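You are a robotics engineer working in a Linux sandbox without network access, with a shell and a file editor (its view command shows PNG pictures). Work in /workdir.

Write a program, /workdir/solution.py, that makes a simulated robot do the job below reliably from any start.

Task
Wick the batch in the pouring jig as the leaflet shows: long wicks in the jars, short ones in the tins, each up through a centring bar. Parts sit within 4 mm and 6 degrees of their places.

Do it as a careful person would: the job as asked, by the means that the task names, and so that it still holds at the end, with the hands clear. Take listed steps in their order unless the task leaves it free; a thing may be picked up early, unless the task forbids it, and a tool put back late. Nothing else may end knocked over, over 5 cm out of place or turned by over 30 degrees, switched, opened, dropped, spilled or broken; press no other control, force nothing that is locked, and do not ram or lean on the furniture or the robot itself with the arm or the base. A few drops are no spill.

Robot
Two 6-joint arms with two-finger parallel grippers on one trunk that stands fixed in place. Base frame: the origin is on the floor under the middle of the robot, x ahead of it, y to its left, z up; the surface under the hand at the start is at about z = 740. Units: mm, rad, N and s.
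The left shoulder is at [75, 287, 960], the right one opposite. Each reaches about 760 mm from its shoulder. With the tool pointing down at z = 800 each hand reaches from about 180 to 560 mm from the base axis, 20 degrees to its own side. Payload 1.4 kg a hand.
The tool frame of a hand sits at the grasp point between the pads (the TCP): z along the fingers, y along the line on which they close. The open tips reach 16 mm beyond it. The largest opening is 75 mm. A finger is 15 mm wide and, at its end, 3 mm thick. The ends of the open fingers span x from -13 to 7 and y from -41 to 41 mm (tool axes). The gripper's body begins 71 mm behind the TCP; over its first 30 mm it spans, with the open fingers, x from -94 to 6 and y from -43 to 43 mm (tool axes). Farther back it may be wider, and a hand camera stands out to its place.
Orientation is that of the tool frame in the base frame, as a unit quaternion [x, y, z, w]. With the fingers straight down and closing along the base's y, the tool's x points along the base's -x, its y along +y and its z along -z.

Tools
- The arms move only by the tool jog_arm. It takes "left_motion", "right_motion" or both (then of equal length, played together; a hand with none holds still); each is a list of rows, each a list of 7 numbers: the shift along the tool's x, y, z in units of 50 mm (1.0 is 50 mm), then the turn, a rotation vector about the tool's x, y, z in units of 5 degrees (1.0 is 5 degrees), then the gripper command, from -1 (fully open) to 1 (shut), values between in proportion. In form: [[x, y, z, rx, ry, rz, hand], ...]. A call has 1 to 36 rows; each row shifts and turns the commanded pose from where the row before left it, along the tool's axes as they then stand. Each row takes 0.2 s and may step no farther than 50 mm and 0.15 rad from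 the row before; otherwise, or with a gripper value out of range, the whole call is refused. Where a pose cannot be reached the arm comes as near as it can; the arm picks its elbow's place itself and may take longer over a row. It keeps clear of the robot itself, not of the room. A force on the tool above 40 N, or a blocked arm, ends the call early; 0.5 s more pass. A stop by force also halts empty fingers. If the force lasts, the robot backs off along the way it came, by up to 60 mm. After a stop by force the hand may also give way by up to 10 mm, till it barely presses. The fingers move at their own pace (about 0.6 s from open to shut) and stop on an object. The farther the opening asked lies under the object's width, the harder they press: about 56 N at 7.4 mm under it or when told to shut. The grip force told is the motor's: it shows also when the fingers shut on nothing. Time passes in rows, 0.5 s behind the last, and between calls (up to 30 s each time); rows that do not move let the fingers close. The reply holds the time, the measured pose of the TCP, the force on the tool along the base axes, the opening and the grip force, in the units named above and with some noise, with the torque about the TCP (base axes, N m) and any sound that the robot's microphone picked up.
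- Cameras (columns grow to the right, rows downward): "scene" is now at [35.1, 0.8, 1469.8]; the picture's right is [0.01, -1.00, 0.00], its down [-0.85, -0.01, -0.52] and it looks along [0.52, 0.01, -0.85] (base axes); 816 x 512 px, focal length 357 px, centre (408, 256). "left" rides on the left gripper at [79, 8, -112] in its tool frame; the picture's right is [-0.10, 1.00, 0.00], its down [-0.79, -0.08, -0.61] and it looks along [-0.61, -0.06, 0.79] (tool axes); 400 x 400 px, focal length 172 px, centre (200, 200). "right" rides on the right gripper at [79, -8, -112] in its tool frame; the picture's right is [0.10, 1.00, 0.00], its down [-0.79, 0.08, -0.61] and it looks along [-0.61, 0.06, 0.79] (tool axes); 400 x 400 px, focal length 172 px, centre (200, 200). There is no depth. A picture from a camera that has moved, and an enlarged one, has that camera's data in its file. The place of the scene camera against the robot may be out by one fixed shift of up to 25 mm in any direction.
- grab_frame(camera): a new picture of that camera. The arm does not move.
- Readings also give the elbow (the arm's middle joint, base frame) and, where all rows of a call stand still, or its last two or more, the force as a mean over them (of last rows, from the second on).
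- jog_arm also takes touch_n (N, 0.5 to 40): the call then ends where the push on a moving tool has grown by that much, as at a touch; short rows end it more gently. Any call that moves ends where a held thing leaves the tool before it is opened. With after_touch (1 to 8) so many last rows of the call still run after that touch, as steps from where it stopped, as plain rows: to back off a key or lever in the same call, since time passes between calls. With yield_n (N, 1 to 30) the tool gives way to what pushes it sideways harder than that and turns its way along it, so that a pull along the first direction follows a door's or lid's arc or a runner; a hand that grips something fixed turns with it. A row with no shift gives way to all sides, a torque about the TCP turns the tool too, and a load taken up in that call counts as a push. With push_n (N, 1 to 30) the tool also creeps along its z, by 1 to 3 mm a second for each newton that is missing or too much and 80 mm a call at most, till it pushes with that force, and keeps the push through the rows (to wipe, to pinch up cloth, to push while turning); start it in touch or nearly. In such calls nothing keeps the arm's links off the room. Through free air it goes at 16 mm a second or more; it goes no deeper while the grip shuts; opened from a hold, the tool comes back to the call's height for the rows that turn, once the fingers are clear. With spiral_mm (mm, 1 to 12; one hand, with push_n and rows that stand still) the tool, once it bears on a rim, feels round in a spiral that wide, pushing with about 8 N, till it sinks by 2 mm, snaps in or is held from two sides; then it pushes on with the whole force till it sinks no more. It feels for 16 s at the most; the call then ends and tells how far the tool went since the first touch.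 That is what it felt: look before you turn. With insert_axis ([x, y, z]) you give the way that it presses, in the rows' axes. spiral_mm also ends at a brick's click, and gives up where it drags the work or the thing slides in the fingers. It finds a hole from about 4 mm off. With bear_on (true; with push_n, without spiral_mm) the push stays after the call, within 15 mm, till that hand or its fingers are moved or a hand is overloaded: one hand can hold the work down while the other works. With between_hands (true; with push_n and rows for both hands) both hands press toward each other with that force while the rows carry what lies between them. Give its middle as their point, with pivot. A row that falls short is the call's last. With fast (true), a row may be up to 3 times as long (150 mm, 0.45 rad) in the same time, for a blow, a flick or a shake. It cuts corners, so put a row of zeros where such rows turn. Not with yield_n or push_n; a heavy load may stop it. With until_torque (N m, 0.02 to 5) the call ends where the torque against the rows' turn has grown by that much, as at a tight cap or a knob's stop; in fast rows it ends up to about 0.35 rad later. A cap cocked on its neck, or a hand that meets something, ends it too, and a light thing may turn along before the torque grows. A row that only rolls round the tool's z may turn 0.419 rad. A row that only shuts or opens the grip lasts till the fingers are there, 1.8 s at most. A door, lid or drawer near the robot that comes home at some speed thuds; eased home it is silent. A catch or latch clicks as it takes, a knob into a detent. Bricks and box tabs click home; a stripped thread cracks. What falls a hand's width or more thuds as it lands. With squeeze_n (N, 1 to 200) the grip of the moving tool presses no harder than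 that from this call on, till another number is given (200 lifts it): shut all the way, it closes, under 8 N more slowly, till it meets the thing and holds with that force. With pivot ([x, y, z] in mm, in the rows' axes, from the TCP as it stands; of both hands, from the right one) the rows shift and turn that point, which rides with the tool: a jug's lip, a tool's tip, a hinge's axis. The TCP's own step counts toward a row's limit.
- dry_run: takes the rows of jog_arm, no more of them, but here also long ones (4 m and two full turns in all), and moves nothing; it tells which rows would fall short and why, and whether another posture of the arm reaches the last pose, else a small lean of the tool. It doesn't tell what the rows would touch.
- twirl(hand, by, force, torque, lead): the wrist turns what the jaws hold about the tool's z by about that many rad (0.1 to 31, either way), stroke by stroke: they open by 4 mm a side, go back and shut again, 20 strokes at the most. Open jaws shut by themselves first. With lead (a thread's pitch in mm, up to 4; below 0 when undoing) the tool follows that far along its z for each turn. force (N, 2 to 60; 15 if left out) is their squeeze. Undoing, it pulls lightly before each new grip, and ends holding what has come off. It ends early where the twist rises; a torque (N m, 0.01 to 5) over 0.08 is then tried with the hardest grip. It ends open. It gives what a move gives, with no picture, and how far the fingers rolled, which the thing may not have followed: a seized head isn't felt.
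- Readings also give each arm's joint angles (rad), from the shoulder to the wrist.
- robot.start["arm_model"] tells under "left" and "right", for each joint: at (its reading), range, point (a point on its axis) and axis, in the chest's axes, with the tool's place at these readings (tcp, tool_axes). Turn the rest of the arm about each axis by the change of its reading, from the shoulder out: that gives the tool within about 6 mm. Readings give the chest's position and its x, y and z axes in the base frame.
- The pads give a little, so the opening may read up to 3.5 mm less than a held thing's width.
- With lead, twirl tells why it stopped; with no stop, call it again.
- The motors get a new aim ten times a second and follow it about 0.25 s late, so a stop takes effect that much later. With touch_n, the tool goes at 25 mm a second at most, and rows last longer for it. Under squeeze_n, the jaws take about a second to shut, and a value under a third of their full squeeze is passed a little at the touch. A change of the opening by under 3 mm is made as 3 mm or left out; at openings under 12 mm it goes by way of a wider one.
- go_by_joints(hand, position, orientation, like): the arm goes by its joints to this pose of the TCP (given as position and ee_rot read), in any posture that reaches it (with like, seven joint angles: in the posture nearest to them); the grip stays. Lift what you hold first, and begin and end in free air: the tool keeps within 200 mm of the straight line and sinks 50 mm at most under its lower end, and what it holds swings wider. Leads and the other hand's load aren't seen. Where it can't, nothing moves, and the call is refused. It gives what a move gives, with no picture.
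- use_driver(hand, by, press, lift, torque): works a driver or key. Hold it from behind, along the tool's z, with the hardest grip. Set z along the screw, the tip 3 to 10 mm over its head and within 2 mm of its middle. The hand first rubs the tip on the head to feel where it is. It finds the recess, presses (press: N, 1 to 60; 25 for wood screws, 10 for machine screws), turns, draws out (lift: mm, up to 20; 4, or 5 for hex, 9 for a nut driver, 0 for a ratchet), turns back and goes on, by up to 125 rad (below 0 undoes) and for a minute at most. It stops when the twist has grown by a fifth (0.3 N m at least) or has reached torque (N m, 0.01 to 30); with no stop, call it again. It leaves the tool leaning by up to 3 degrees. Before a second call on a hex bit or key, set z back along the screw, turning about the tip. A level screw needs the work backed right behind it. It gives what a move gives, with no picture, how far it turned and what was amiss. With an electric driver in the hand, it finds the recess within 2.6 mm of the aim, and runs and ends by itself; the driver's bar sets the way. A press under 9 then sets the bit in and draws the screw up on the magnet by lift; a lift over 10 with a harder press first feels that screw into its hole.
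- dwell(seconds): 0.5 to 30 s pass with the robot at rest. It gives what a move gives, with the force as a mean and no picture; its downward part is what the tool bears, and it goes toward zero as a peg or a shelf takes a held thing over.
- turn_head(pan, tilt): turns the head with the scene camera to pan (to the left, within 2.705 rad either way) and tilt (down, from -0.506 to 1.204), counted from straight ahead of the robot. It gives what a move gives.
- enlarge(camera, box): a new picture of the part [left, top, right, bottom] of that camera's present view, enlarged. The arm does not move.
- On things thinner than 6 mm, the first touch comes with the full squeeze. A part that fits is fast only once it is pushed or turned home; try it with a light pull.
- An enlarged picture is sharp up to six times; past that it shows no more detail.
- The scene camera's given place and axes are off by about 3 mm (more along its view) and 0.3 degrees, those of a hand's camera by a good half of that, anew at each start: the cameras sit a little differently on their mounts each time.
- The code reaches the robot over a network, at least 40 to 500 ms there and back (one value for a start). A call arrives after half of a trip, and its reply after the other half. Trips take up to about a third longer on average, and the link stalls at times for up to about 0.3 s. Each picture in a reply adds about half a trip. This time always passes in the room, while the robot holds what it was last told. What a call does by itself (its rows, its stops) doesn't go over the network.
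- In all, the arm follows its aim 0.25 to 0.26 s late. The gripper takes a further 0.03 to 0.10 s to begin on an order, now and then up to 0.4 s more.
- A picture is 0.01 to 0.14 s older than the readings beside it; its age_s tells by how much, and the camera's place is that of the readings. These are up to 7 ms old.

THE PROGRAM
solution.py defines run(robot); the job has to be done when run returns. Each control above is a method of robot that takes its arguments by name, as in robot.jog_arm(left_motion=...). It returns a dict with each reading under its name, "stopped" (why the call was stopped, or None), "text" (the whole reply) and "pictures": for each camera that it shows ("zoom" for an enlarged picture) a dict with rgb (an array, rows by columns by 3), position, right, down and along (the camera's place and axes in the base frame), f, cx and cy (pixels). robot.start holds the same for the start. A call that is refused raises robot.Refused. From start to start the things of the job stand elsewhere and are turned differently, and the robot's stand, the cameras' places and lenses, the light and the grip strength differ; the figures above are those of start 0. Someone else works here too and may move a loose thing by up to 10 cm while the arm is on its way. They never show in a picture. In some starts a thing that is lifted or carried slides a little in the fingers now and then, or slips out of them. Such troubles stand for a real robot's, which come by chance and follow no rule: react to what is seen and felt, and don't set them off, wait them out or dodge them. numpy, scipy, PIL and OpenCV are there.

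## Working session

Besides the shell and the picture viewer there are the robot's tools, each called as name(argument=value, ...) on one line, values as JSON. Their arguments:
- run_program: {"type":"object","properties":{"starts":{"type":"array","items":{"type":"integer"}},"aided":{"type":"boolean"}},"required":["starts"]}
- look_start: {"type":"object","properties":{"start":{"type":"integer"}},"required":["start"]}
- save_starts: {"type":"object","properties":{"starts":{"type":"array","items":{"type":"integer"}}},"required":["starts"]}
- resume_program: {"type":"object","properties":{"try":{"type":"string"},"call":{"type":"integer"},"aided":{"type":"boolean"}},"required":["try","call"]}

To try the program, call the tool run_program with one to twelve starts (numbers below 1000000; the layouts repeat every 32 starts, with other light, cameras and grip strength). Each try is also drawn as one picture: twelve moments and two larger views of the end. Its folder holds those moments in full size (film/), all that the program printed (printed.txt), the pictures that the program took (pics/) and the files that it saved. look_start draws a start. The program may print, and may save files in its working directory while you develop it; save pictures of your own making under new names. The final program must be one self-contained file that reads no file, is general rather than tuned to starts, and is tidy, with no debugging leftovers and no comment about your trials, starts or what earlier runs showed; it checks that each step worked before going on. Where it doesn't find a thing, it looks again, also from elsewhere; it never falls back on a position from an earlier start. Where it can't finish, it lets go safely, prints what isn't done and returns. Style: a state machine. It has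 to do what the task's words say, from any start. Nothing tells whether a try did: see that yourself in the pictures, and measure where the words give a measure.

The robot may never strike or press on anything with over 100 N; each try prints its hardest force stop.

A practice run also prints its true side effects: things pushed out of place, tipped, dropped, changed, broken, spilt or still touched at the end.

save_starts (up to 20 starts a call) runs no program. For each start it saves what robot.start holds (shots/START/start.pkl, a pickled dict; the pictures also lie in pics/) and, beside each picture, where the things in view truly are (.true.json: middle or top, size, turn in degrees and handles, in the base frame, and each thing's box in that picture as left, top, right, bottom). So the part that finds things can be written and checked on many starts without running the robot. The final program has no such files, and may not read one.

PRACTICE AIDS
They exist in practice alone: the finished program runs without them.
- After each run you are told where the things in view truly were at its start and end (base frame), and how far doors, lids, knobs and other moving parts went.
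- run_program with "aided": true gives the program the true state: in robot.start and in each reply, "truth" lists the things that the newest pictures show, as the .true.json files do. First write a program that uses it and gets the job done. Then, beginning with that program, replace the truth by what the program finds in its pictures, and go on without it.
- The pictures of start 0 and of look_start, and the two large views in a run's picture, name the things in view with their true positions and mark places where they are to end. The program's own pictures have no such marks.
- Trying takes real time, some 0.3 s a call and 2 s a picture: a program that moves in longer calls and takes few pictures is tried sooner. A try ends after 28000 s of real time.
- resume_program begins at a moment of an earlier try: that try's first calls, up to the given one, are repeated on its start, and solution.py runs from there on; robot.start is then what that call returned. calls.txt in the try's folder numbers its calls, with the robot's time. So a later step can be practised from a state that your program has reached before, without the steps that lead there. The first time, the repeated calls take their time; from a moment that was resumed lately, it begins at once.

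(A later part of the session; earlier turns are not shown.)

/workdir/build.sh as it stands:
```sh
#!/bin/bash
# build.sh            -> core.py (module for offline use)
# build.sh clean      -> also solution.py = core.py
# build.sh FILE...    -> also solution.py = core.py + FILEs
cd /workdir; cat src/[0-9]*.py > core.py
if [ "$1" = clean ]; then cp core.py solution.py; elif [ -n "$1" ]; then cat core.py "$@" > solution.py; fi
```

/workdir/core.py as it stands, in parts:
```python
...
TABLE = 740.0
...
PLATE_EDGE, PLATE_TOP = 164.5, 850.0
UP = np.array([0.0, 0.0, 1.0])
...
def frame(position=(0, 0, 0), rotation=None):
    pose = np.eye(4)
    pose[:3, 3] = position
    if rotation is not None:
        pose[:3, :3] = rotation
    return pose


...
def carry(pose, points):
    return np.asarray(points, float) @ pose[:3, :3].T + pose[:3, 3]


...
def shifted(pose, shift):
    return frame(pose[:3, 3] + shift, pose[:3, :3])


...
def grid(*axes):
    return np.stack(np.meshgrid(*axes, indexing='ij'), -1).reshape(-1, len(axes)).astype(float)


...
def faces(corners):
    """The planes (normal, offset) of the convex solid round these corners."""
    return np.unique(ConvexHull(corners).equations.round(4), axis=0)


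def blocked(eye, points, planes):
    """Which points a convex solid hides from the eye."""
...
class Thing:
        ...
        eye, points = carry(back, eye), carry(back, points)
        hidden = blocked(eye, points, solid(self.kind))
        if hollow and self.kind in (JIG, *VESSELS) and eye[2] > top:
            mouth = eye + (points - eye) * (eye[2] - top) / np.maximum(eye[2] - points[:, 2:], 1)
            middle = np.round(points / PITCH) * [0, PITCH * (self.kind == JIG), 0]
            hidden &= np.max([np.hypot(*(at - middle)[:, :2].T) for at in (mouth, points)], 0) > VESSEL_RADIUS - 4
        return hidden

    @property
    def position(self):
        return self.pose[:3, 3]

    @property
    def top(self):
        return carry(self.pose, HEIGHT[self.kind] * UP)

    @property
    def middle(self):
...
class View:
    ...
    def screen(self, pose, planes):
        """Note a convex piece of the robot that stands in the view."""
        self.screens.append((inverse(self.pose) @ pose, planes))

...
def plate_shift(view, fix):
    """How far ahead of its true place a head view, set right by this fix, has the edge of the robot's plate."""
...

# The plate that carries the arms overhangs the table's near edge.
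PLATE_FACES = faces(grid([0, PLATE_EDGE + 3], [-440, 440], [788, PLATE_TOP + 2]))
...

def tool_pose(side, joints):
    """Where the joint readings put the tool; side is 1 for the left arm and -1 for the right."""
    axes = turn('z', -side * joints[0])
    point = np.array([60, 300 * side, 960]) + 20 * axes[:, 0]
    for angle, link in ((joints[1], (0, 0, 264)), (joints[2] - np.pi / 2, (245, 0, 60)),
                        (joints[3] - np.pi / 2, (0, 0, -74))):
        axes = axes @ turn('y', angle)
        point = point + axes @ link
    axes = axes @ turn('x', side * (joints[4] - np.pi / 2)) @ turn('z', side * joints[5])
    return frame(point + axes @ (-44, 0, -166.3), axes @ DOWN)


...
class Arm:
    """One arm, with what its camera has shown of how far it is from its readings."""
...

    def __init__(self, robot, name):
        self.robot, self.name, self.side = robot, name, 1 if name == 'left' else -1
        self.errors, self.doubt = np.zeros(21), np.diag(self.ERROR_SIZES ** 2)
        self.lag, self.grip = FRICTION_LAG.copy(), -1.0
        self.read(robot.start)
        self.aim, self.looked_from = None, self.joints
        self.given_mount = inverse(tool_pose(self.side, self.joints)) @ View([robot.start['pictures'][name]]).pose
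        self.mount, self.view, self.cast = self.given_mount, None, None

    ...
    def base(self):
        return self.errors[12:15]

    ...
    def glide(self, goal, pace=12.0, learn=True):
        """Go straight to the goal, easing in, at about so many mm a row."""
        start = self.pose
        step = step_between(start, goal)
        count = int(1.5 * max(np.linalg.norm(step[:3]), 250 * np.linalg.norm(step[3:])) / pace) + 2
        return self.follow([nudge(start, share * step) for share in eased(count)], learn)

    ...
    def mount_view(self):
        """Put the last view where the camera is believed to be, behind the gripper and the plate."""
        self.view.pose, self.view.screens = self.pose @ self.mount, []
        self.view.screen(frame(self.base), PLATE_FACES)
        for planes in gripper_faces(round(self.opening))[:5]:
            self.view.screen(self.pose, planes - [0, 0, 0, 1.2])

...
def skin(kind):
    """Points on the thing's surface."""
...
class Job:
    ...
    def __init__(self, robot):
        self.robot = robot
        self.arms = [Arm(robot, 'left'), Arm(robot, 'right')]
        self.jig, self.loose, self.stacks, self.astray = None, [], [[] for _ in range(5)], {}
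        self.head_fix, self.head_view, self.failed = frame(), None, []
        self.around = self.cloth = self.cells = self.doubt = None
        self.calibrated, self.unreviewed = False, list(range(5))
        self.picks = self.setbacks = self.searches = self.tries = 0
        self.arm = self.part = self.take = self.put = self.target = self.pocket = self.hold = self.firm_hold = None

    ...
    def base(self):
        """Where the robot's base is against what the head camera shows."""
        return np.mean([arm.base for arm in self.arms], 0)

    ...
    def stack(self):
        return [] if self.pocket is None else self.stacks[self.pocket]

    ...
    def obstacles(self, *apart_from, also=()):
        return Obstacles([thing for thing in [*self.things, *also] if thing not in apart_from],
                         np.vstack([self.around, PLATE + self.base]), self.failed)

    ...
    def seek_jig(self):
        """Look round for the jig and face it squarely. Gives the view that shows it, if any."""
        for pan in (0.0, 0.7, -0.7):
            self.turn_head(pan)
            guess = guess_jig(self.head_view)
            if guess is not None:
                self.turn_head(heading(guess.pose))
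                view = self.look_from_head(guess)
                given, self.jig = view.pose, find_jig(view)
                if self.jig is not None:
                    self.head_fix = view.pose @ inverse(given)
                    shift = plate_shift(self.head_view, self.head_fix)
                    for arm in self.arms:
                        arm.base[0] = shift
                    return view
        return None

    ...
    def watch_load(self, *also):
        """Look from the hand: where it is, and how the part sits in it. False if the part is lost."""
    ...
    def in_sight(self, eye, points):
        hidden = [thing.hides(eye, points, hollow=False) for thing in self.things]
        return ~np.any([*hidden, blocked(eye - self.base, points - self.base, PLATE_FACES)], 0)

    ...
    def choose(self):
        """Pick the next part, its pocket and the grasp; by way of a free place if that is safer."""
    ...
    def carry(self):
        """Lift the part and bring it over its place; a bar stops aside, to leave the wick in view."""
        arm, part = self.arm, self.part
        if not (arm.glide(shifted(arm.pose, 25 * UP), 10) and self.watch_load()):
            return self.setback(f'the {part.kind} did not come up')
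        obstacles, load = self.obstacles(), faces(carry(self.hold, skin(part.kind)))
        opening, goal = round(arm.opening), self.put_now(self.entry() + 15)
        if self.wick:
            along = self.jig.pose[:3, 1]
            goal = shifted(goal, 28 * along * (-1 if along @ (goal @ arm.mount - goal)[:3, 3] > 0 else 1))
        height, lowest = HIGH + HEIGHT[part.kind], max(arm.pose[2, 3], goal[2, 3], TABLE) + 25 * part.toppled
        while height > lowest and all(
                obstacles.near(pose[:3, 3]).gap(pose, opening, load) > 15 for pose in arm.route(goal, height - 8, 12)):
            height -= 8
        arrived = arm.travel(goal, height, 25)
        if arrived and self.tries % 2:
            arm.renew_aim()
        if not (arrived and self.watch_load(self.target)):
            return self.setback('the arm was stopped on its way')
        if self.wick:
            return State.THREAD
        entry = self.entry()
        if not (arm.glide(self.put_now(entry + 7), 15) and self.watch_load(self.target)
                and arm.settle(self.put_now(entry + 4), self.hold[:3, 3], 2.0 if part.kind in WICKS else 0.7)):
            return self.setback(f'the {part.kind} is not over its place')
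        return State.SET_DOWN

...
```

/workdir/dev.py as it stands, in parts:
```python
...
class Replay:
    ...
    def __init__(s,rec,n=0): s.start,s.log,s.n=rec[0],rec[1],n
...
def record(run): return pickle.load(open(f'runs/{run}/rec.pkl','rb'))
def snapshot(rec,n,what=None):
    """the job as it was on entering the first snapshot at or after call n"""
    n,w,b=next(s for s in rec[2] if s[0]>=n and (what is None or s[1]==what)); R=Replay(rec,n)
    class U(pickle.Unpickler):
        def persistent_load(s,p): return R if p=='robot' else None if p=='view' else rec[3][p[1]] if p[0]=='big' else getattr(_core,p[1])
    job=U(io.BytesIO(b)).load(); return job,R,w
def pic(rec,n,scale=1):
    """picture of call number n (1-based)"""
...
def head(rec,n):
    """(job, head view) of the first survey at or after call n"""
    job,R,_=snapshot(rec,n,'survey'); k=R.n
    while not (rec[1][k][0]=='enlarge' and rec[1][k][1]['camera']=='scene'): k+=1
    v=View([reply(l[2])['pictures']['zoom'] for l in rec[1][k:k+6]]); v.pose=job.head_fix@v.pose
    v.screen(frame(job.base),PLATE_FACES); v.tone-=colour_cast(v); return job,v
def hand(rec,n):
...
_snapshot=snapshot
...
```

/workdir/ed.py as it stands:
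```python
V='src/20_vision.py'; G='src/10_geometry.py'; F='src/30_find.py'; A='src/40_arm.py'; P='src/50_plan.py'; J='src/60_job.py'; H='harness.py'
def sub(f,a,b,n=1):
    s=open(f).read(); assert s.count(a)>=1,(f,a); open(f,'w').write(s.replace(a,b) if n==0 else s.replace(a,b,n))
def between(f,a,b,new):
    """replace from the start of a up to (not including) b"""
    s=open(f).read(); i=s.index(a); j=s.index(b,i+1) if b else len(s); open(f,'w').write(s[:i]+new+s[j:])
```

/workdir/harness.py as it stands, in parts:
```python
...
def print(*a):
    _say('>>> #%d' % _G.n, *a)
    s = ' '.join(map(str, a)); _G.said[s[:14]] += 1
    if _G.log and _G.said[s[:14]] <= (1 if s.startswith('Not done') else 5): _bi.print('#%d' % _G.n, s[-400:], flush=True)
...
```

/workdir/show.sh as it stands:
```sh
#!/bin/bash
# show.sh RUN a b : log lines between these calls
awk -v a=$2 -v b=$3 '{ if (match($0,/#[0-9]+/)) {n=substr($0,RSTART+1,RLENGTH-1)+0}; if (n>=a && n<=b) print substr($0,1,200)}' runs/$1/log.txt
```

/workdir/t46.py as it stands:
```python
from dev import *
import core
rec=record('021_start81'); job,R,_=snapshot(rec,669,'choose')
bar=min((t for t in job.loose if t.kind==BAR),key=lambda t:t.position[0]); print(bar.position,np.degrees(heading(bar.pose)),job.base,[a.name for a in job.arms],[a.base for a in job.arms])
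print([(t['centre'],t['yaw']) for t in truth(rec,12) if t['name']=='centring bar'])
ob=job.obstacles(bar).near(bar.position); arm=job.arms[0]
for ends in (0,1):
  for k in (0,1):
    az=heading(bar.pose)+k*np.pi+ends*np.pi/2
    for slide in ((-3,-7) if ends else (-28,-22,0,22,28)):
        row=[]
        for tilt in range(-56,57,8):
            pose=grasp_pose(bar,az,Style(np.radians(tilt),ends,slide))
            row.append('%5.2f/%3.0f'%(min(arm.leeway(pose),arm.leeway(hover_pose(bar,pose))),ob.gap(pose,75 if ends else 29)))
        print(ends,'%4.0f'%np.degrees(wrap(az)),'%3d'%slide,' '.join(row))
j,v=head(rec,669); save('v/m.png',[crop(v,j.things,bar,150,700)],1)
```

```bash
cd /workdir; export OMP_NUM_THREADS=1 OPENBLAS_NUM_THREADS=1; cat > e.py <<'E'
from ed import *
between(A,"# The plate that carries","def tool_pose",'''# The plate that carries the arms overhangs the table's near edge, and so bars the way down to what is under it.
PLATE_FACES = faces(grid([0, PLATE_EDGE + 3], [-450, 450], [788, PLATE_TOP + 2]))
PLATE = np.vstack([grid([PLATE_EDGE], np.arange(-452, 453, 8), np.arange(PLATE_TOP, TABLE, -20)),
                   grid(np.arange(0, PLATE_EDGE, 8), [-452, 452], [810, PLATE_TOP]),
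                   grid(np.arange(0, PLATE_EDGE, 16), np.arange(-448, 449, 16), [PLATE_TOP])])


''')
sub(A,"""    def __init__(self, robot, name):
        self.robot, self.name, self.side = robot, name, 1 if name == 'left' else -1
""","""    def __init__(self, robot, name, plate):
        self.robot, self.name, self.side, self.plate = robot, name, 1 if name == 'left' else -1, plate
""")
sub(A,"self.view.screen(frame(self.base), PLATE_FACES)","self.view.screen(frame(self.plate), PLATE_FACES)")
between(J,"    @property\n    def base(self):","    @property\n    def stack(self)","")
sub(J,"""        self.robot = robot
        self.arms = [Arm(robot, 'left'), Arm(robot, 'right')]""","""        self.robot, self.plate = robot, np.zeros(3)
        self.arms = [Arm(robot, name, self.plate) for name in ('left', 'right')]""")
sub(J,"PLATE + self.base]","PLATE + self.plate]")
sub(J,"""                    shift = plate_shift(self.head_view, self.head_fix)
                    for arm in self.arms:
                        arm.base[0] = shift
""","""                    self.plate[0] = plate_shift(self.head_view, self.head_fix)
                    for arm in self.arms:
                        arm.base[0] = self.plate[0]
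""")
sub(J,"view.screen(frame(self.base), PLATE_FACES)","view.screen(frame(self.plate), PLATE_FACES)")
sub(J,"blocked(eye - self.base, points - self.base, PLATE_FACES)","blocked(eye - self.plate, points - self.plate, PLATE_FACES)")
sub(J,"""        if not (arm.glide(shifted(arm.pose, 25 * UP), 10) and self.watch_load()):
""","""        overhang = PLATE_EDGE + self.plate[0] + 12 - carry(arm.pose @ self.hold, skin(part.kind))[:, 0].min()
        if not (arm.glide(shifted(arm.pose, [np.clip(overhang, 0, 25), 0, 25]), 10) and self.watch_load()):
""")
sub('dev.py',"v.screen(frame(job.base),PLATE_FACES)","v.screen(frame(job.plate),PLATE_FACES)")
sub('dev.py',"    return job,R,w\n","""    if 'plate' not in job.__dict__:
        job.plate=np.zeros(3)
        try: job.plate[0]=_snapshot(rec,0,'calibrate')[0].arms[0].base[0]
        except StopIteration: pass
        for a in job.arms: a.plate=job.plate
    return job,R,w
""",0) if False else None
open('dev.py','a').write('''_snapshot2=snapshot
def snapshot(rec,n,what=None):
    job,R,w=_snapshot2(rec,n,what)
    if 'plate' not in job.__dict__:
        job.plate=np.zeros(3)
        try: job.plate[0]=_snapshot(rec,0,'calibrate')[0].arms[0].base[0]
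        except StopIteration: pass
        for a in job.arms: a.plate=job.plate
    return job,R,w
''')
E
python e.py; ./build.sh; sed -i 's/job.base,/job.plate,/' t46.py; python t46.py; cat > t55.py <<'E'
from dev import *
rec=record('021_start81'); job,R,_=snapshot(rec,669,'choose'); print(job.choose(),job.take,job.put,job.pocket)
E
python t55.py
```

```text
[193.08 348.3  740.  ] 59.777208768062366 [5. 0. 0.] ['left'] [array([17.73,  4.28, -2.67])]
[([188.0, 345.0, 748.0], 60.0), ([239.0, 434.0, 748.0], 55.0), ([309.0, 267.0, 748.0], -122.0), ([453.0, 117.0, 748.0], 71.0), ([635.0, -41.0, 748.0], 35.0)]
0   60 -28  0.51/-37  0.61/-22  0.71/ -9  0.61/-14  0.50/-14  0.39/-15  0.28/-17  0.17/-18  0.08/-21  0.00/-20 -0.05/-21 -0.07/-21 -0.04/-20  0.02/-21 -0.31/-26
0   60 -22  0.49/-37  0.59/-22  0.69/ -7  0.64/-11  0.52/-14  0.41/-15  0.30/-17  0.19/-18  0.10/-21  0.01/-20 -0.05/-21 -0.07/-20 -0.06/-19  0.02/-20 -0.25/-27
0   60   0  0.42/-37  0.53/-22  0.63/ -7  0.73/ -4  0.61/ -7  0.49/-10  0.38/-16  0.26/-18  0.16/-21  0.06/-20 -0.02/-21 -0.08/-21 -0.11/-20 -0.08/-21  0.02/-27
0   60  22  0.35/-37  0.46/-22  0.57/ -7  0.68/  3  0.70/ -2  0.58/ -4  0.46/ -8  0.34/-14  0.23/-18  0.12/-19  0.02/-20 -0.07/-21 -0.13/-21 -0.15/-20 -0.10/-27
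0   60  28  0.33/-37  0.44/-22  0.56/ -7  0.67/  6  0.73/  2  0.61/ -2  0.48/ -6  0.36/-10  0.25/-15  0.14/-18  0.03/-20 -0.06/-21 -0.13/-20 -0.16/-21 -0.13/-27
0 -120 -28  0.17/-37  0.06/-38 -0.03/-44 -0.09/-37 -0.12/-27 -0.09/-20 -0.20/-17 -0.37/-18 -0.50/-20 -0.61/-16 -0.70/-11 -0.78/-13 -0.84/ -9 -0.90/ -2 -0.95/ -6
0 -120 -22  0.19/-37  0.08/-43 -0.00/-46 -0.07/-39 -0.11/-28 -0.09/-21 -0.15/-17 -0.33/-18 -0.47/-21 -0.59/-17 -0.69/-14 -0.77/-13 -0.84/-10 -0.89/ -4 -0.95/ -6
0 -120   0  0.28/-37  0.17/-40  0.08/-46 -0.00/-39 -0.07/-28 -0.09/-20 -0.06/-17 -0.16/-18 -0.35/-21 -0.50/-21 -0.62/-18 -0.72/-15 -0.80/-13 -0.87/-13 -0.93/ -8
0 -120  22  0.35/-37  0.25/-39  0.16/-44  0.07/-39 -0.01/-27 -0.06/-20 -0.07/-17 -0.03/-18 -0.18/-21 -0.38/-20 -0.54/-21 -0.66/-20 -0.76/-19 -0.84/-18 -0.91/-14
0 -120  28  0.37/-37  0.27/-42  0.18/-43  0.09/-36  0.01/-28 -0.05/-20 -0.06/-17 -0.04/-18 -0.13/-21 -0.34/-21 -0.51/-21 -0.64/-19 -0.74/-20 -0.83/-18 -0.90/-15
1  150  -3  0.38/-37  0.28/-43  0.19/-45  0.11/-38  0.05/-27  0.01/-16  0.01/-17  0.05/-18 -0.02/-21 -0.20/-18 -0.35/-14 -0.48/-11 -0.59/-10 -0.69/-11 -0.77/ -6
1  150  -7  0.36/-37  0.26/-41  0.18/-45  0.10/-39  0.04/-26  0.00/-17  0.01/-17  0.05/-18 -0.05/-21 -0.22/-18 -0.37/-12 -0.50/-11 -0.60/-12 -0.69/-10 -0.77/ -6
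1  -30  -3  0.48/-37  0.59/-22  0.69/ -7  0.66/ -1  0.55/ -1  0.44/ -4  0.33/-11  0.23/-18  0.14/-20  0.07/-21  0.01/-21 -0.01/-20  0.01/-20  0.07/-21 -0.24/-27
1  -30  -7  0.50/-37  0.60/-22  0.70/ -7  0.65/ -2  0.53/ -2  0.42/ -5  0.32/-11  0.22/-18  0.13/-20  0.06/-21  0.01/-21 -0.00/-21  0.02/-20  0.03/-20 -0.28/-27
State.APPROACH Grasp(cost=np.float64(19.699166305552982), arm=<core.Arm object at 0x7faee8320830>, azimuth=np.float64(1.0433091106547117), style=Style(tilt=np.float64(-0.5585053606381855), by_ends=False, slide=22), opening=40, gap=np.float32(2.8495617)) Grasp(cost=np.float64(5.618621175492632), arm=<core.Arm object at 0x7faee8320830>, azimuth=np.float64(4.1887902047863905), style=Style(tilt=np.float64(-0.5585053606381855), by_ends=False, slide=22), opening=40, gap=np.float64(9.117463750154798)) None
```

```bash
cd /workdir; grep -h -c "" runs/021_*/log.txt | tr '\n' ' '; grep -E ">>>" runs/021_*/log.txt | grep -v -E "END|no hand|REFUSED" | cut -c6-150
```

```text
280 321 271 292 260 274 277 259 246 287 252 133 021_start12/log.txt:>>> #49 Setback: the tin or a thing near it is not where it was
021_start12/log.txt:>>> #120 Trying again: the tin did not come down into its place
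021_start12/log.txt:>>> #135 Trying again: the tin did not come down into its place
021_start12/log.txt:>>> #236 STOPPED stopped in row 6 (right hand): the held thing left the tool; the commanded pose is now the measured one
021_start12/log.txt:>>> #237 Setback: the jar has left the fingers
021_start73/log.txt:>>> #320 Trying again: the short wick did not come down into its place
021_start73/log.txt:>>> #339 Trying again: the short wick did not come down into its place
021_start73/log.txt:>>> #359 Trying again: the short wick did not come down into its place
021_start73/log.txt:>>> #380 Trying again: the short wick did not come down into its place
021_start73/log.txt:>>> #398 Trying again: the short wick did not come down into its place
021_start74/log.txt:>>> #113 Setback: the jar or a thing near it is not where it was
021_start74/log.txt:>>> #611 Trying again: the bar did not come down into its place
021_start74/log.txt:>>> #633 Trying again: the bar did not come down into its place
021_start81/log.txt:>>> #559 Trying again: the bar did not come down into its place
021_start81/log.txt:>>> #736 Not done: pocket 5 has no bar in place
021_start83/log.txt:>>> #161 Trying again: the jar did not come down into its place
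021_start85/log.txt:>>> #551 Trying again: the bar did not come down into its place
021_start85/log.txt:>>> #574 Trying again: the bar did not come down into its place
021_start85/log.txt:>>> #598 Trying again: the bar did not come down into its place
021_start86/log.txt:>>> #144 Setback: the jar or a thing near it is not where it was
021_start86/log.txt:>>> #547 Trying again: the bar did not come down into its place
021_start86/log.txt:>>> #606 Trying again: the bar did not go over the wick
021_start91/log.txt:>>> #81 Setback: the tin or a thing near it is not where it was
021_start91/log.txt:>>> #467 Trying again: the bar did not come down into its place
021_start92/log.txt:>>> #150 Setback: the jar or a thing near it is not where it was
021_start93/log.txt:>>> #342 Setback: the long wick is not between the fingers
021_start93/log.txt:>>> #378 Setback: the long wick is not between the fingers
021_start93/log.txt:>>> #539 Trying again: the bar did not come down into its place
021_start93/log.txt:>>> #616 Setback: the bar or a thing near it is not where it was
021_start95/log.txt:>>> #252 Trying again: the tin did not come down into its place
021_start95/log.txt:>>> #436 Setback: no short wick is in view
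```

```bash
cd /workdir; grep -h -B4 "did not come down" runs/021_*/log.txt | grep -E "settle|glide|>>>|load" | cut -c1-175 | head -100
```

```text
  #112 load True s=1.0 loc [ 1.3 -1.5 -0.7 -0.2  0.  -0.3] | hold [14.1  0.3 24.9] axis [-30.9  -0.2 -48.2] open 53.0 fits 1.00/0.97 true-est [ 0.4 -0.3  0. ] tilt 0/0.7
  #115 load True s=0.97 loc [ 1.1 -0.2  0.4 -0.  -0.  -0.1] | hold [14.1  0.2 24.9] axis [-30.8  -0.  -48.3] open 53.0 fits 0.97/0.95 true-est [-0.4  0.3 -0.4] tilt 0/0.2
  #119 settle True n=4 from [0.4 0.6 3.9] to [ 0.5  0.6  1.2  0.  -0.5  0.4]
  #120 glide [-0.1 -0.4  7.3 -0.1 -0.1 -0.1] F [-0.9 -1.5  5.2]
>>> #120 Trying again: the tin did not come down into its place
  #127 load True s=1.0 loc [-0.4  0.8  0.8  0.1 -0.   0.1] | hold [14.1  0.2 24.9] axis [-30.8  -0.2 -48.3] open 53.0 fits 1.00/0.97 true-est [-0.4  0.2 -0.4] tilt 1/0.5
  #130 load True s=0.96 loc [ 0.1  0.1 -0.2 -0.1  0.1  0. ] | hold [14.   0.2 24.9] axis [-30.8  -0.  -48.3] open 53.0 fits 0.96/0.96 true-est [ 0.1 -0.2 -0.3] tilt 0/0.3
  #134 settle True n=4 from [-0.1  0.1  3.8] to [-0.4  0.8  0.4 -0.3  0.1 -0.2]
  #135 glide [ 0.5 -0.3  7.2 -0.1 -0.1 -0.1] F [-0.3 -2.   7.2]
>>> #135 Trying again: the tin did not come down into its place
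  #312 glide [ 0.4 -0.1  2.9  0.  -0.   0.2] F [0.9 0.2 1.1]
  #314 load True s=0.8 loc [ 1.2 -0.   0.3  0.2 -0.  -0.1] | hold [34.4 -0.1 50.2] axis [-31.3  -0.  -48. ] open 1.2 fits 0.93/0.97 true-est [ 0.3 -0.8 -1.6] tilt 1/0.3
  #319 settle True n=5 from [ 1.6 -0.   8.9] to [0.4 0.7 0.4 0.6 0.2 0.3]
  #320 glide [ 1.5 -2.1  6.5  0.  -0.3 -0.3] F [ 1.6 -1.8  5.3]
>>> #320 Trying again: the short wick did not come down into its place
  #335 glide [ 0.7 -1.9  2.6 -0.2 -0.   0.3] F [-0.4 -0.9  1.5]
  #337 load True s=0.8 loc [-0.6 -0.2 -0.6  0.2  0.1 -0.2] | hold [34.8  0.  50. ] axis [-31.6  -0.1 -47.8] open 1.2 fits 0.87/0.57 true-est [ 1.  -0.9 -2.6] tilt 2/0.1
  #338 settle True n=1 from [-0.1 -2.   7.9] to [ 0.4 -0.5  1.1  0.4  0.5  0.1]
  #339 glide [ 1.3 -0.7  6.9 -0.3 -0.1  0.1] F [ 3.4 -4.1  1.2]
>>> #339 Trying again: the short wick did not come down into its place
  #352 glide [ 2.7 -0.1  1.6 -0.1 -0.1  0.3] F [-0.6  0.6  1. ]
  #354 load True s=0.84 loc [-1.  -0.8 -0.4  0.1  0.2 -0.4] | hold [34.8 -0.  50. ] axis [-31.6  -0.1 -47.8] open 1.1 fits 0.84/0.87 true-est [ 0.8 -1.8 -3.5] tilt 3/0.4
  #358 settle True n=4 from [ 1.4 -1.3  6.8] to [ 0.2 -0.8 -0.2  0.1 -0.   0.2]
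  #359 glide [ 0.1 -0.7  6.3  0.2 -0.  -0.2] F [-0.8 -0.6  4.5]
>>> #359 Trying again: the short wick did not come down into its place
  #372 glide [-1.8 -2.4  1.3 -0.   0.1 -0.1] F [ 1.2 -0.8  1.5]
  #374 load True s=0.9 loc [ 1.2  1.1 -0.6  0.3 -0.1 -0. ] | hold [33.2 -0.3 50.9] axis [-30.3   0.1 -48.6] open 1.2 fits 0.93/0.97 true-est [ 0.3 -0.3 -4.1] tilt 3/2.5
  #379 settle True n=5 from [ 1.8 -3.8  6.4] to [-0.1 -0.6  0.6 -0.1  0.2  0.1]
  #380 glide [ 1.8 -0.5  6.1 -0.1 -0.3  0.1] F [ 1.2 -2.   2.7]
>>> #380 Trying again: the short wick did not come down into its place
  #391 glide [-0.8 -2.   0.6 -0.   0.1 -0.2] F [0.2 0.1 1.5]
  #393 load True s=0.81 loc [ 0.7  0.6 -0.2  0.2  0.  -0. ] | hold [34.8 -0.  50. ] axis [-31.6  -0.1 -47.8] open 1.2 fits 0.81/0.81 true-est [ 0.8 -0.5 -4.2] tilt 4/1.9
  #397 settle True n=4 from [ 1.1 -3.3  6.5] to [ 0.3  0.5  0.1  0.2 -0.  -0.6]
  #398 glide [ 1.7 -0.1  6.4  0.1 -0.1  0.2] F [-1.5  2.5  4.8]
>>> #398 Trying again: the short wick did not come down into its place
  #603 glide [ 0.  -1.  -0.  -0.   0.1 -0.1] F [ 0.4 -0.5  1.1]
  #605 load True s=0.95 loc [ 0.9  1.1  0.1  0.  -0.1  0. ] | hold [ 1.9  0.1 18.5] axis [ -0.7   0.1 -57.3] open 19.5 fits 0.95/0.98 true-est [ 1.5 -0.4 -1.8] tilt 3/0.1 yaw 
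  #610 settle True n=5 from [1.4 0.4 3.3] to [ 0.4 -0.1  1.3  0.1  0.8 -0.4]
  #611 glide [-1.   0.6  6.4  0.1  0.8 -0. ] F [ 3.1 -1.1  7.2]
>>> #611 Trying again: the bar did not come down into its place
  #625 glide [-1.   0.2 -1.4  0.   0.   0.1] F [0.3 0.2 0.8]
  #627 load True s=0.8 loc [ 0.4 -0.   0.2 -0.1 -0.  -0.1] | hold [ 1.5 -0.1 18.3] axis [ -0.3   0.1 -57.3] open 19.5 fits 0.80/0.98 true-est [ 0.3 -0.2 -0.6] tilt 3/0.2 yaw -
  #632 settle True n=5 from [-0.3  0.2  2.1] to [ 0.8 -0.2  1.1  0.2 -0.1  0.3]
  #633 glide [-0.6 -1.1  6.7 -0.5  0.2  0.1] F [ 3.4 -1.9  7.4]
>>> #633 Trying again: the bar did not come down into its place
  #552 glide [-0.1  0.5  0.2  0.1 -0.1  0. ] F [-0.4  0.8  0.5]
  #554 load True s=0.81 loc [ 0.3  0.2  0.7 -0.  -0.2 -0. ] | hold [-3.7 -0.  18.9] axis [ 11.4  -0.2 -56.2] open 19.8 fits 0.81/0.97 true-est [-14.9  16.9   1.1] tilt 1/0.3 y
  #558 settle True n=4 from [0.6 0.7 4.4] to [ 0.4  0.4  0.9  0.1 -0.1 -0.1]
  #559 glide [-0.6 -2.4  6.9 -0.8  0.1  0. ] F [ 0.6 -0.1  4.2]
>>> #559 Trying again: the bar did not come down into its place
  #153 load True s=0.88 loc [ 0.1  1.8  2.3 -0.2 -0.2  0.6] | hold [27.1  0.3 44.8] axis [-30.8  -0.5 -48.3] open 53.2 fits 0.88/0.88 true-est [-0.7  0.7  0.2] tilt 1/1.0
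  #156 load True s=0.88 loc [ 0.2  0.2  0.1 -0.   0.1 -0. ] | hold [27.2  0.4 44.7] axis [-30.8  -0.6 -48.3] open 53.2 fits 0.88/0.88 true-est [-0.5 -0.2  0.2] tilt 1/1.6
  #160 settle True n=4 from [-6.3  3.7 -1.7] to [-0.3  0.6 -1.3  0.3 -0.1 -0.4]
  #161 glide [ 1.2  0.   7.3  0.1 -0.3  0.1] F [-1.5  2.2  6.4]
>>> #161 Trying again: the jar did not come down into its place
  #543 glide [-0.8  1.1 -2.1  0.3  0.2 -0.3] F [-2.6  1.  -0.2]
  #545 load True s=1.0 loc [ 0.8  0.1  0.8 -0.  -0.1  0.1] | hold [ 5.5 -0.1 20.1] axis [-16.8   0.4 -54.8] open 19.4 fits 1.00/1.00 true-est [ 0.6 -0.1  0.6] tilt 0/0.3 yaw -
  #550 settle True n=5 from [0.4 1.2 1.9] to [-0.2  0.6 -0.5  0.4  0.2 -0.2]
  #551 glide [ 0.5 -1.   7.8  0.   0.1 -0.2] F [ 1.1 -0.4  5.2]
>>> #551 Trying again: the bar did not come down into its place
  #567 glide [-0.1  0.3  0.1 -0.1 -0.  -0.1] F [-1.9  1.1  0.5]
  #569 load True s=1.0 loc [ 0.3  0.1  0.9 -0.  -0.2  0. ] | hold [ 5.6 -0.1 20.1] axis [-16.9   0.4 -54.7] open 19.4 fits 1.00/1.00 true-est [ 0.4 -0.6  0.2] tilt 0/0.3 yaw -
  #573 settle True n=4 from [0.6 0.6 4.3] to [ 0.7 -0.5  1.5 -0.1  0.6 -0.2]
  #574 glide [ 0.1 -2.6  7.5 -0.3 -0.  -0.1] F [ 2.5 -2.   5. ]
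>>> #574 Trying again: the bar did not come down into its place
  #591 glide [-0.1  0.1 -1.2  0.3  0.1 -0.1] F [1.4 0.1 1.5]
  #593 load True s=0.98 loc [ 1.7  1.7  0.8  0.  -0.1  0.4] | hold [ 5.6 -0.1 20. ] axis [-17.3   0.4 -54.6] open 19.4 fits 0.98/1.00 true-est [ 0.3 -0.2  0.6] tilt 1/0.4 yaw 
  #597 settle True n=4 from [1.7 2.2 2.9] to [-0.5  0.3 -0.2  0.3  0.2 -0.1]
  #598 glide [ 2.6 -2.4  6.7 -0.3 -0.6 -0. ] F [ 0.1 -0.1  5.1]
>>> #598 Trying again: the bar did not come down into its place
  #535 glide [ 0.1  0.4  0.5  0.1  0.1 -0.2] F [0.9 1.  0.6]
  #537 load True s=0.98 loc [ 0.8 -1.8  0.7  0.1 -0.1 -0.2] | hold [-0.   0.1 18.7] axis [ -0.7   0.2 -57.3] open 19.6 fits 0.98/0.93 true-est [-0.3  0.1  1.1] tilt 1/0.2 yaw 
  #546 settle True n=9 from [ 1.3 -1.1  4.4] to [ 0.7 -1.   0.9  0.3 -0.1  0.3]
  #547 glide [ 1.5  1.8  6.7  0.3 -0.4  0.1] F [ 0.9 -1.   4.9]
>>> #547 Trying again: the bar did not come down into its place
  #457 glide [ 1.5 -0.   1.8 -0.2 -0.3 -0.2] F [-1.   0.4  1.8]
  #459 load True s=1.0 loc [ 0.1 -0.2  0.3 -0.  -0.1  0. ] | hold [-0.2 -0.3 18.7] axis [ -1.    0.3 -57.3] open 19.5 fits 1.00/1.00 true-est [0.  0.3 1.2] tilt 1/0.5 yaw 0.2
  #466 settle True n=7 from [ 2.  -0.3  5.3] to [ 0.9 -0.1  0.9 -0.2 -0.2 -0.5]
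  #467 glide [ 0.7 -0.7  7.3 -0.3 -0.4  0. ] F [-1.2  1.1  4.7]
>>> #467 Trying again: the bar did not come down into its place
  #532 glide [ 1.1  0.3  1.1 -0.  -0.2 -0.4] F [ 0.4 -0.3  0.7]
  #534 load True s=0.95 loc [ 0.1  0.1  0.7  0.2 -0.1  0. ] | hold [-1.5  0.  17. ] axis [  0.2  -0.1 -57.3] open 19.5 fits 0.95/0.97 true-est [-0.  -0.1  1.1] tilt 1/0.4 yaw 
  #538 settle True n=4 from [1.1 0.1 4.4] to [ 0.4  0.   0.1 -0.  -0.2 -0.6]
  #539 glide [-0.   1.1  7.2  0.4 -0.1  0.1] F [ 0.2 -0.4  5. ]
>>> #539 Trying again: the bar did not come down into its place
  #243 load True s=1.0 loc [ 0.1 -1.3 -1.1 -0.   0.2 -0. ] | hold [ 0.   0.2 28.2] axis [ -0.7  -0.1 -57.3] open 52.7 fits 1.00/1.00 true-est [-0.  -0.2 -0.2] tilt 1/0.6
  #246 load True s=0.96 loc [-1.7  1.3 -0.2 -0.   0.1  0.3] | hold [-0.2  0.1 28.2] axis [  0.5  -0.2 -57.3] open 52.7 fits 0.96/0.92 true-est [-0.2 -0.5  0.2] tilt 1/1.3
  #251 settle True n=5 from [-2.3  1.6  3.3] to [ 0.6  0.3  0.9  0.3 -0.1 -0.3]
  #252 glide [ 0.5 -0.3  7.6  0.2 -0.1 -0.2] F [-1.7 -1.7  3.4]
>>> #252 Trying again: the tin did not come down into its place
```

```bash
cd /workdir; ./show.sh 021_start73 280 450 | cut -c1-190; grep -h -B1 -E "check (True|False)" runs/021_*/log.txt | grep glide | awk '{gsub(/[\[\]]/," "); print $5}' | sort -n | awk '{a[int($1)]++} END {for (k in a) print k, a[k]}' | sort -n
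```

```text
  #280 part True s=0.81 loc [ 0.1 -0.1  0.3 -0.1  0.2 -0. ] |  true-est [ 0.2 -1.5  0. ] tilt 0/0.0
  #283 part True s=0.88 loc [ 0.  -0.1  0.3 -0.   0.  -0. ] |  true-est [ 0.3 -3.4  0. ] tilt 0/0.0
  #288 settle True n=4 from [-2.3  0.7 -1.7] to [-0.9  0.1 -1.1 -0.   0.1  0. ]
  #291 part True s=0.93 loc [-0.1  0.1  0.8  0.   0.   0. ] |  true-est [ 1.6 -2.9  0. ] tilt 0/0.0
  #300 settle True n=9 from [0.3 0.5 3.3] to [ 1.5 -0.3  1.1 -0.2 -0.1 -0.2]
  #304 load True s=0.89 loc FAILED | hold [33.9 -0.1 50.5] axis [-30.9   0.  -48.3] open 1.2 fits 0.89/0.91 true-est [ 1.  -3.1 -1.9] tilt 0/0.6
  #307 load True s=0.91 loc [ 0.2  1.1 -5.   0.8  0.  -0.5] | hold [34.  -0.1 50.4] axis [-31.    0.  -48.2] open 1.1 fits 0.91/0.96 true-est [ 1.1 -1.3 -2.4] tilt 0/1.0
  #310 load True s=0.96 loc [-1.3 -1.2 -0.4  0.1  0.1 -0.3] | hold [34.1 -0.1 50.3] axis [-31.   -0.  -48.2] open 1.2 fits 0.96/0.98 true-est [-0.1 -1.3 -2. ] tilt 1/0.2
  #311 settle True n=1 from [ 0.1 -1.6  5.7] to [ 0.3 -0.3  0.4  0.2  0.1  0.1]
  #312 glide [ 0.4 -0.1  2.9  0.  -0.   0.2] F [0.9 0.2 1.1]
  #314 load True s=0.8 loc [ 1.2 -0.   0.3  0.2 -0.  -0.1] | hold [34.4 -0.1 50.2] axis [-31.3  -0.  -48. ] open 1.2 fits 0.93/0.97 true-est [ 0.3 -0.8 -1.6] tilt 1/0.3
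  #319 settle True n=5 from [ 1.6 -0.   8.9] to [0.4 0.7 0.4 0.6 0.2 0.3]
  #320 glide [ 1.5 -2.1  6.5  0.  -0.3 -0.3] F [ 1.6 -1.8  5.3]
>>> #320 Trying again: the short wick did not come down into its place
  #323 load True s=0.83 loc [ 0.4  0.7 -1.3  0.1 -0.   0.1] | hold [34.6 -0.  50.1] axis [-31.5  -0.1 -47.9] open 1.1 fits 0.83/0.94 true-est [ 0.8 -1.1 -2.3] tilt 2/0.4
  #327 load True s=0.96 loc [ 0.   0.1 -0.5  0.1 -0.  -0.1] | hold [34.5 -0.1 50.1] axis [-31.4   0.  -47.9] open 1.2 fits 0.96/0.98 true-est [ 0.2 -1.2 -2.1] tilt 2/0.5
  #330 load True s=1.0 loc [ 0.4  0.2  0.7 -0.1 -0.  -0. ] | hold [34.6 -0.  50.1] axis [-31.5  -0.  -47.9] open 1.2 fits 1.00/1.00 true-est [ 0.2 -1.3 -1.6] tilt 2/0.2
  #334 settle True n=4 from [1.  1.3 5.3] to [-1.3 -0.5 -0.7  0.4 -0.2 -0.4]
  #335 glide [ 0.7 -1.9  2.6 -0.2 -0.   0.3] F [-0.4 -0.9  1.5]
  #337 load True s=0.8 loc [-0.6 -0.2 -0.6  0.2  0.1 -0.2] | hold [34.8  0.  50. ] axis [-31.6  -0.1 -47.8] open 1.2 fits 0.87/0.57 true-est [ 1.  -0.9 -2.6] tilt 2/0.1
  #338 settle True n=1 from [-0.1 -2.   7.9] to [ 0.4 -0.5  1.1  0.4  0.5  0.1]
  #339 glide [ 1.3 -0.7  6.9 -0.3 -0.1  0.1] F [ 3.4 -4.1  1.2]
>>> #339 Trying again: the short wick did not come down into its place
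  #342 load True s=0.89 loc [-0.8 -0.5 -1.   0.   0.2 -0.1] | hold [35.1 -0.1 49.8] axis [-31.9  -0.  -47.6] open 1.2 fits 0.89/0.97 true-est [ 0.9 -1.6 -3.2] tilt 2/0.3
  #345 load True s=0.98 loc [ 1.5  1.1 -0.5  0.1 -0.2  0.2] | hold [35.1 -0.1 49.8] axis [-31.9   0.  -47.6] open 1.2 fits 0.98/0.98 true-est [ 1.3 -1.5 -2.5] tilt 3/0.6
  #348 load True s=0.96 loc [ 0.8  0.3  0.7  0.  -0.   0. ] | hold [35.1 -0.  49.8] axis [-31.9  -0.  -47.6] open 1.1 fits 0.96/0.98 true-est [ 0.8 -1.7 -3. ] tilt 3/0.5
  #351 settle True n=3 from [ 1.4 -1.5  6.7] to [ 1.3 -1.5  1.  -0.1  0.  -0.1]
  #352 glide [ 2.7 -0.1  1.6 -0.1 -0.1  0.3] F [-0.6  0.6  1. ]
  #354 load True s=0.84 loc [-1.  -0.8 -0.4  0.1  0.2 -0.4] | hold [34.8 -0.  50. ] axis [-31.6  -0.1 -47.8] open 1.1 fits 0.84/0.87 true-est [ 0.8 -1.8 -3.5] tilt 3/0.4
  #358 settle True n=4 from [ 1.4 -1.3  6.8] to [ 0.2 -0.8 -0.2  0.1 -0.   0.2]
  #359 glide [ 0.1 -0.7  6.3  0.2 -0.  -0.2] F [-0.8 -0.6  4.5]
>>> #359 Trying again: the short wick did not come down into its place
  #362 load True s=0.89 loc [-0.3  0.1 -1.5  0.1  0.   0. ] | hold [35.7 -0.  49.4] axis [-32.4  -0.1 -47.3] open 1.2 fits 0.89/0.96 true-est [ 1.1 -1.4 -3.3] tilt 2/0.9
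  #366 load True s=0.98 loc [-0.3 -0.1 -0.5  0.1  0.  -0.1] | hold [35.8 -0.1 49.4] axis [-32.4  -0.  -47.3] open 1.1 fits 0.98/0.98 true-est [ 0.7 -1.7 -3.4] tilt 3/0.2
  #369 load True s=0.94 loc [ 0.9  0.1  1.  -0.1 -0.1  0.1] | hold [35.8 -0.1 49.4] axis [-32.5  -0.  -47.2] open 1.2 fits 0.94/0.98 true-est [ 1.2 -1.1 -3.4] tilt 4/0.5
  #371 settle True n=2 from [ 2.  -1.1  9.1] to [ 0.7 -0.6 -0.9  0.5 -0.  -0.1]
  #372 glide [-1.8 -2.4  1.3 -0.   0.1 -0.1] F [ 1.2 -0.8  1.5]
  #374 load True s=0.9 loc [ 1.2  1.1 -0.6  0.3 -0.1 -0. ] | hold [33.2 -0.3 50.9] axis [-30.3   0.1 -48.6] open 1.2 fits 0.93/0.97 true-est [ 0.3 -0.3 -4.1] tilt 3/2.5
  #379 settle True n=5 from [ 1.8 -3.8  6.4] to [-0.1 -0.6  0.6 -0.1  0.2  0.1]
  #380 glide [ 1.8 -0.5  6.1 -0.1 -0.3  0.1] F [ 1.2 -2.   2.7]
>>> #380 Trying again: the short wick did not come down into its place
  #383 load True s=0.87 loc [-2.2 -1.1 -1.6  0.   0.3 -0.3] | hold [36.9  0.1 48.8] axis [-33.3  -0.1 -46.7] open 1.1 fits 0.87/1.00 true-est [ 0.9 -2.1 -3.7] tilt 1/3.3
  #386 load True s=0.98 loc [ 1.5  0.8 -0.3  0.1 -0.2  0.1] | hold [36.8 -0.  48.8] axis [-33.2  -0.  -46.7] open 1.2 fits 0.98/1.00 true-est [ 1.2 -1.2 -4.4] tilt 4/0.4
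  #389 load True s=0.96 loc [ 1.1  0.3  0.7  0.  -0.1 -0. ] | hold [36.9 -0.  48.8] axis [-33.3  -0.  -46.6] open 1.2 fits 0.96/1.00 true-est [ 1.  -1.5 -3.6] tilt 4/0.1
  #390 settle True n=1 from [ 0.1 -0.5  8.2] to [-0.2 -1.7 -1.1  0.2  0.3  0.1]
  #391 glide [-0.8 -2.   0.6 -0.   0.1 -0.2] F [0.2 0.1 1.5]
  #393 load True s=0.81 loc [ 0.7  0.6 -0.2  0.2  0.  -0. ] | hold [34.8 -0.  50. ] axis [-31.6  -0.1 -47.8] open 1.2 fits 0.81/0.81 true-est [ 0.8 -0.5 -4.2] tilt 4/1.9
  #397 settle True n=4 from [ 1.1 -3.3  6.5] to [ 0.3  0.5  0.1  0.2 -0.  -0.6]
  #398 glide [ 1.7 -0.1  6.4  0.1 -0.1  0.2] F [-1.5  2.5  4.8]
>>> #398 Trying again: the short wick did not come down into its place
  #401 load True s=0.94 loc [-1.5 -0.6 -1.7  0.1  0.2 -0.3] | hold [39.1  0.1 47.6] axis [-35.   -0.2 -45.4] open 1.2 fits 0.55/0.92 true-est [ 0.7 -2.6 -4.3] tilt 0/4.1
  #405 load True s=0.82 loc [ 1.1 -2.8  3.  -0.8  0.1 -0.3] | hold [39.2  0.2 47.5] axis [-35.1  -0.3 -45.3] open 1.2 fits 0.96/0.94 true-est [ 1.6 -2.  -2.9] tilt 5/1.2
  #408 load True s=1.0 loc [ 1.4 -1.5  2.  -0.1  0.3  0.1] | hold [39.5  0.1 47.3] axis [-35.3  -0.2 -45.2] open 1.2 fits 1.00/1.00 true-est [ 2.6 -2.2 -3.5] tilt 4/0.8
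  #409 settle True n=1 from [1.6 0.4 3.5] to [-0.3  0.8  0.1  0.7  0.8  0.2]
  #410 glide [ 2.2  0.5  5.7  0.1 -0.1  0.1] F [0.3 0.1 5.6]
  #414 check True s=1.0 loc [ 0.   0.   0.2  0.  -0.  -0.1] | off [ 6.7 -1.1  0.  -0.   0.  -0. ] top [ 6.7 -1.1  0. ] fits 1.00/1.00 true-est [ 0.9 -0.8  0. ] tilt 0/0.0
#414 t=602 CHOOSE short wick at [494.7 151. ] -> [ 248. -168.  740.] left tilt 0 az 75/45 open 30 gap 47/28
  #418 part True s=1.0 loc [ 0.1 -0.9  1.4 -0.4 -0.4  0.2] |  true-est [ 1.1 -1.2  0. ] tilt 0/0.0
  #421 part True s=1.0 loc [ 0.2  0.1  1.4 -0.1 -0.2  0.1] |  true-est [ 0.8 -1.1  0. ] tilt 0/0.0
  #424 settle True n=2 from [-3.  -1.  -0.8] to [ 0.6 -0.  -1.   0.2 -0.2  0.3]
  #427 part True s=1.0 loc [ 1.4  0.3  1.2  0.1 -0.1  0.1] |  true-est [ 0.5 -0.4  0. ] tilt 0/0.0
  #427 settle True n=0 from [0.9 0.2 1.4] to [ 0.9  0.2  1.4 -0.   0.2 -0.2]
  #431 load True s=1.0 loc [ 0.1 -0.4 -0.  -0.1 -0.   0.1] | hold [ 0.3 -0.3 59. ] axis [  0.2   0.2 -57.3] open 1.5 fits 1.00/1.00 true-est [ 0.1 -0.1 -0.5] tilt 0/0.2
  #434 load True s=1.0 loc [ 1.   2.3 -4.1  0.7 -0.4  0.2] | hold [ 0.4 -0.3 59. ] axis [  0.    0.2 -57.3] open 1.5 fits 1.00/1.00 true-est [-0.   0.3 -2.1] tilt 1/1.0
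  #437 load True s=1.0 loc [-0.6  1.3 -2.   0.4 -0.4 -0.1] | hold [ 0.3 -0.3 59. ] axis [  0.1   0.2 -57.3] open 1.5 fits 1.00/1.00 true-est [ 0.3 -0.  -0.9] tilt 1/0.3
  #439 settle True n=2 from [1.5 0.1 5.9] to [ 0.3 -1.7 -0.6  0.2 -0.4  0.1]
  #440 glide [ 1.3 -2.5  4.5 -0.4 -0.2 -0.1] F [ 1.6 -4.8 -0.7]
  #444 check True s=0.95 loc [-0.   0.2 -1.7  0.1  0.   0.1] | off [ 1.8 -1.8  0.   0.   0.  -0. ] top [ 1.8 -1.8  0. ] fits 0.95/0.95 true-est [-0.2 -0.1 -0. ] tilt 0/0.0
#444 t=650 CHOOSE short wick at [ 249.8 -169.7] -> 3 right tilt 0 az 90/120 open 30 gap 35/8
  #449 part True s=1.0 loc [-0.6  0.4  0.3 -0.  -0.2 -0.2] |  true-est [-0.  -0.4 -0. ] tilt 0/0.0
0 20
1 75
2 65
3 10
4 9
5 2
```

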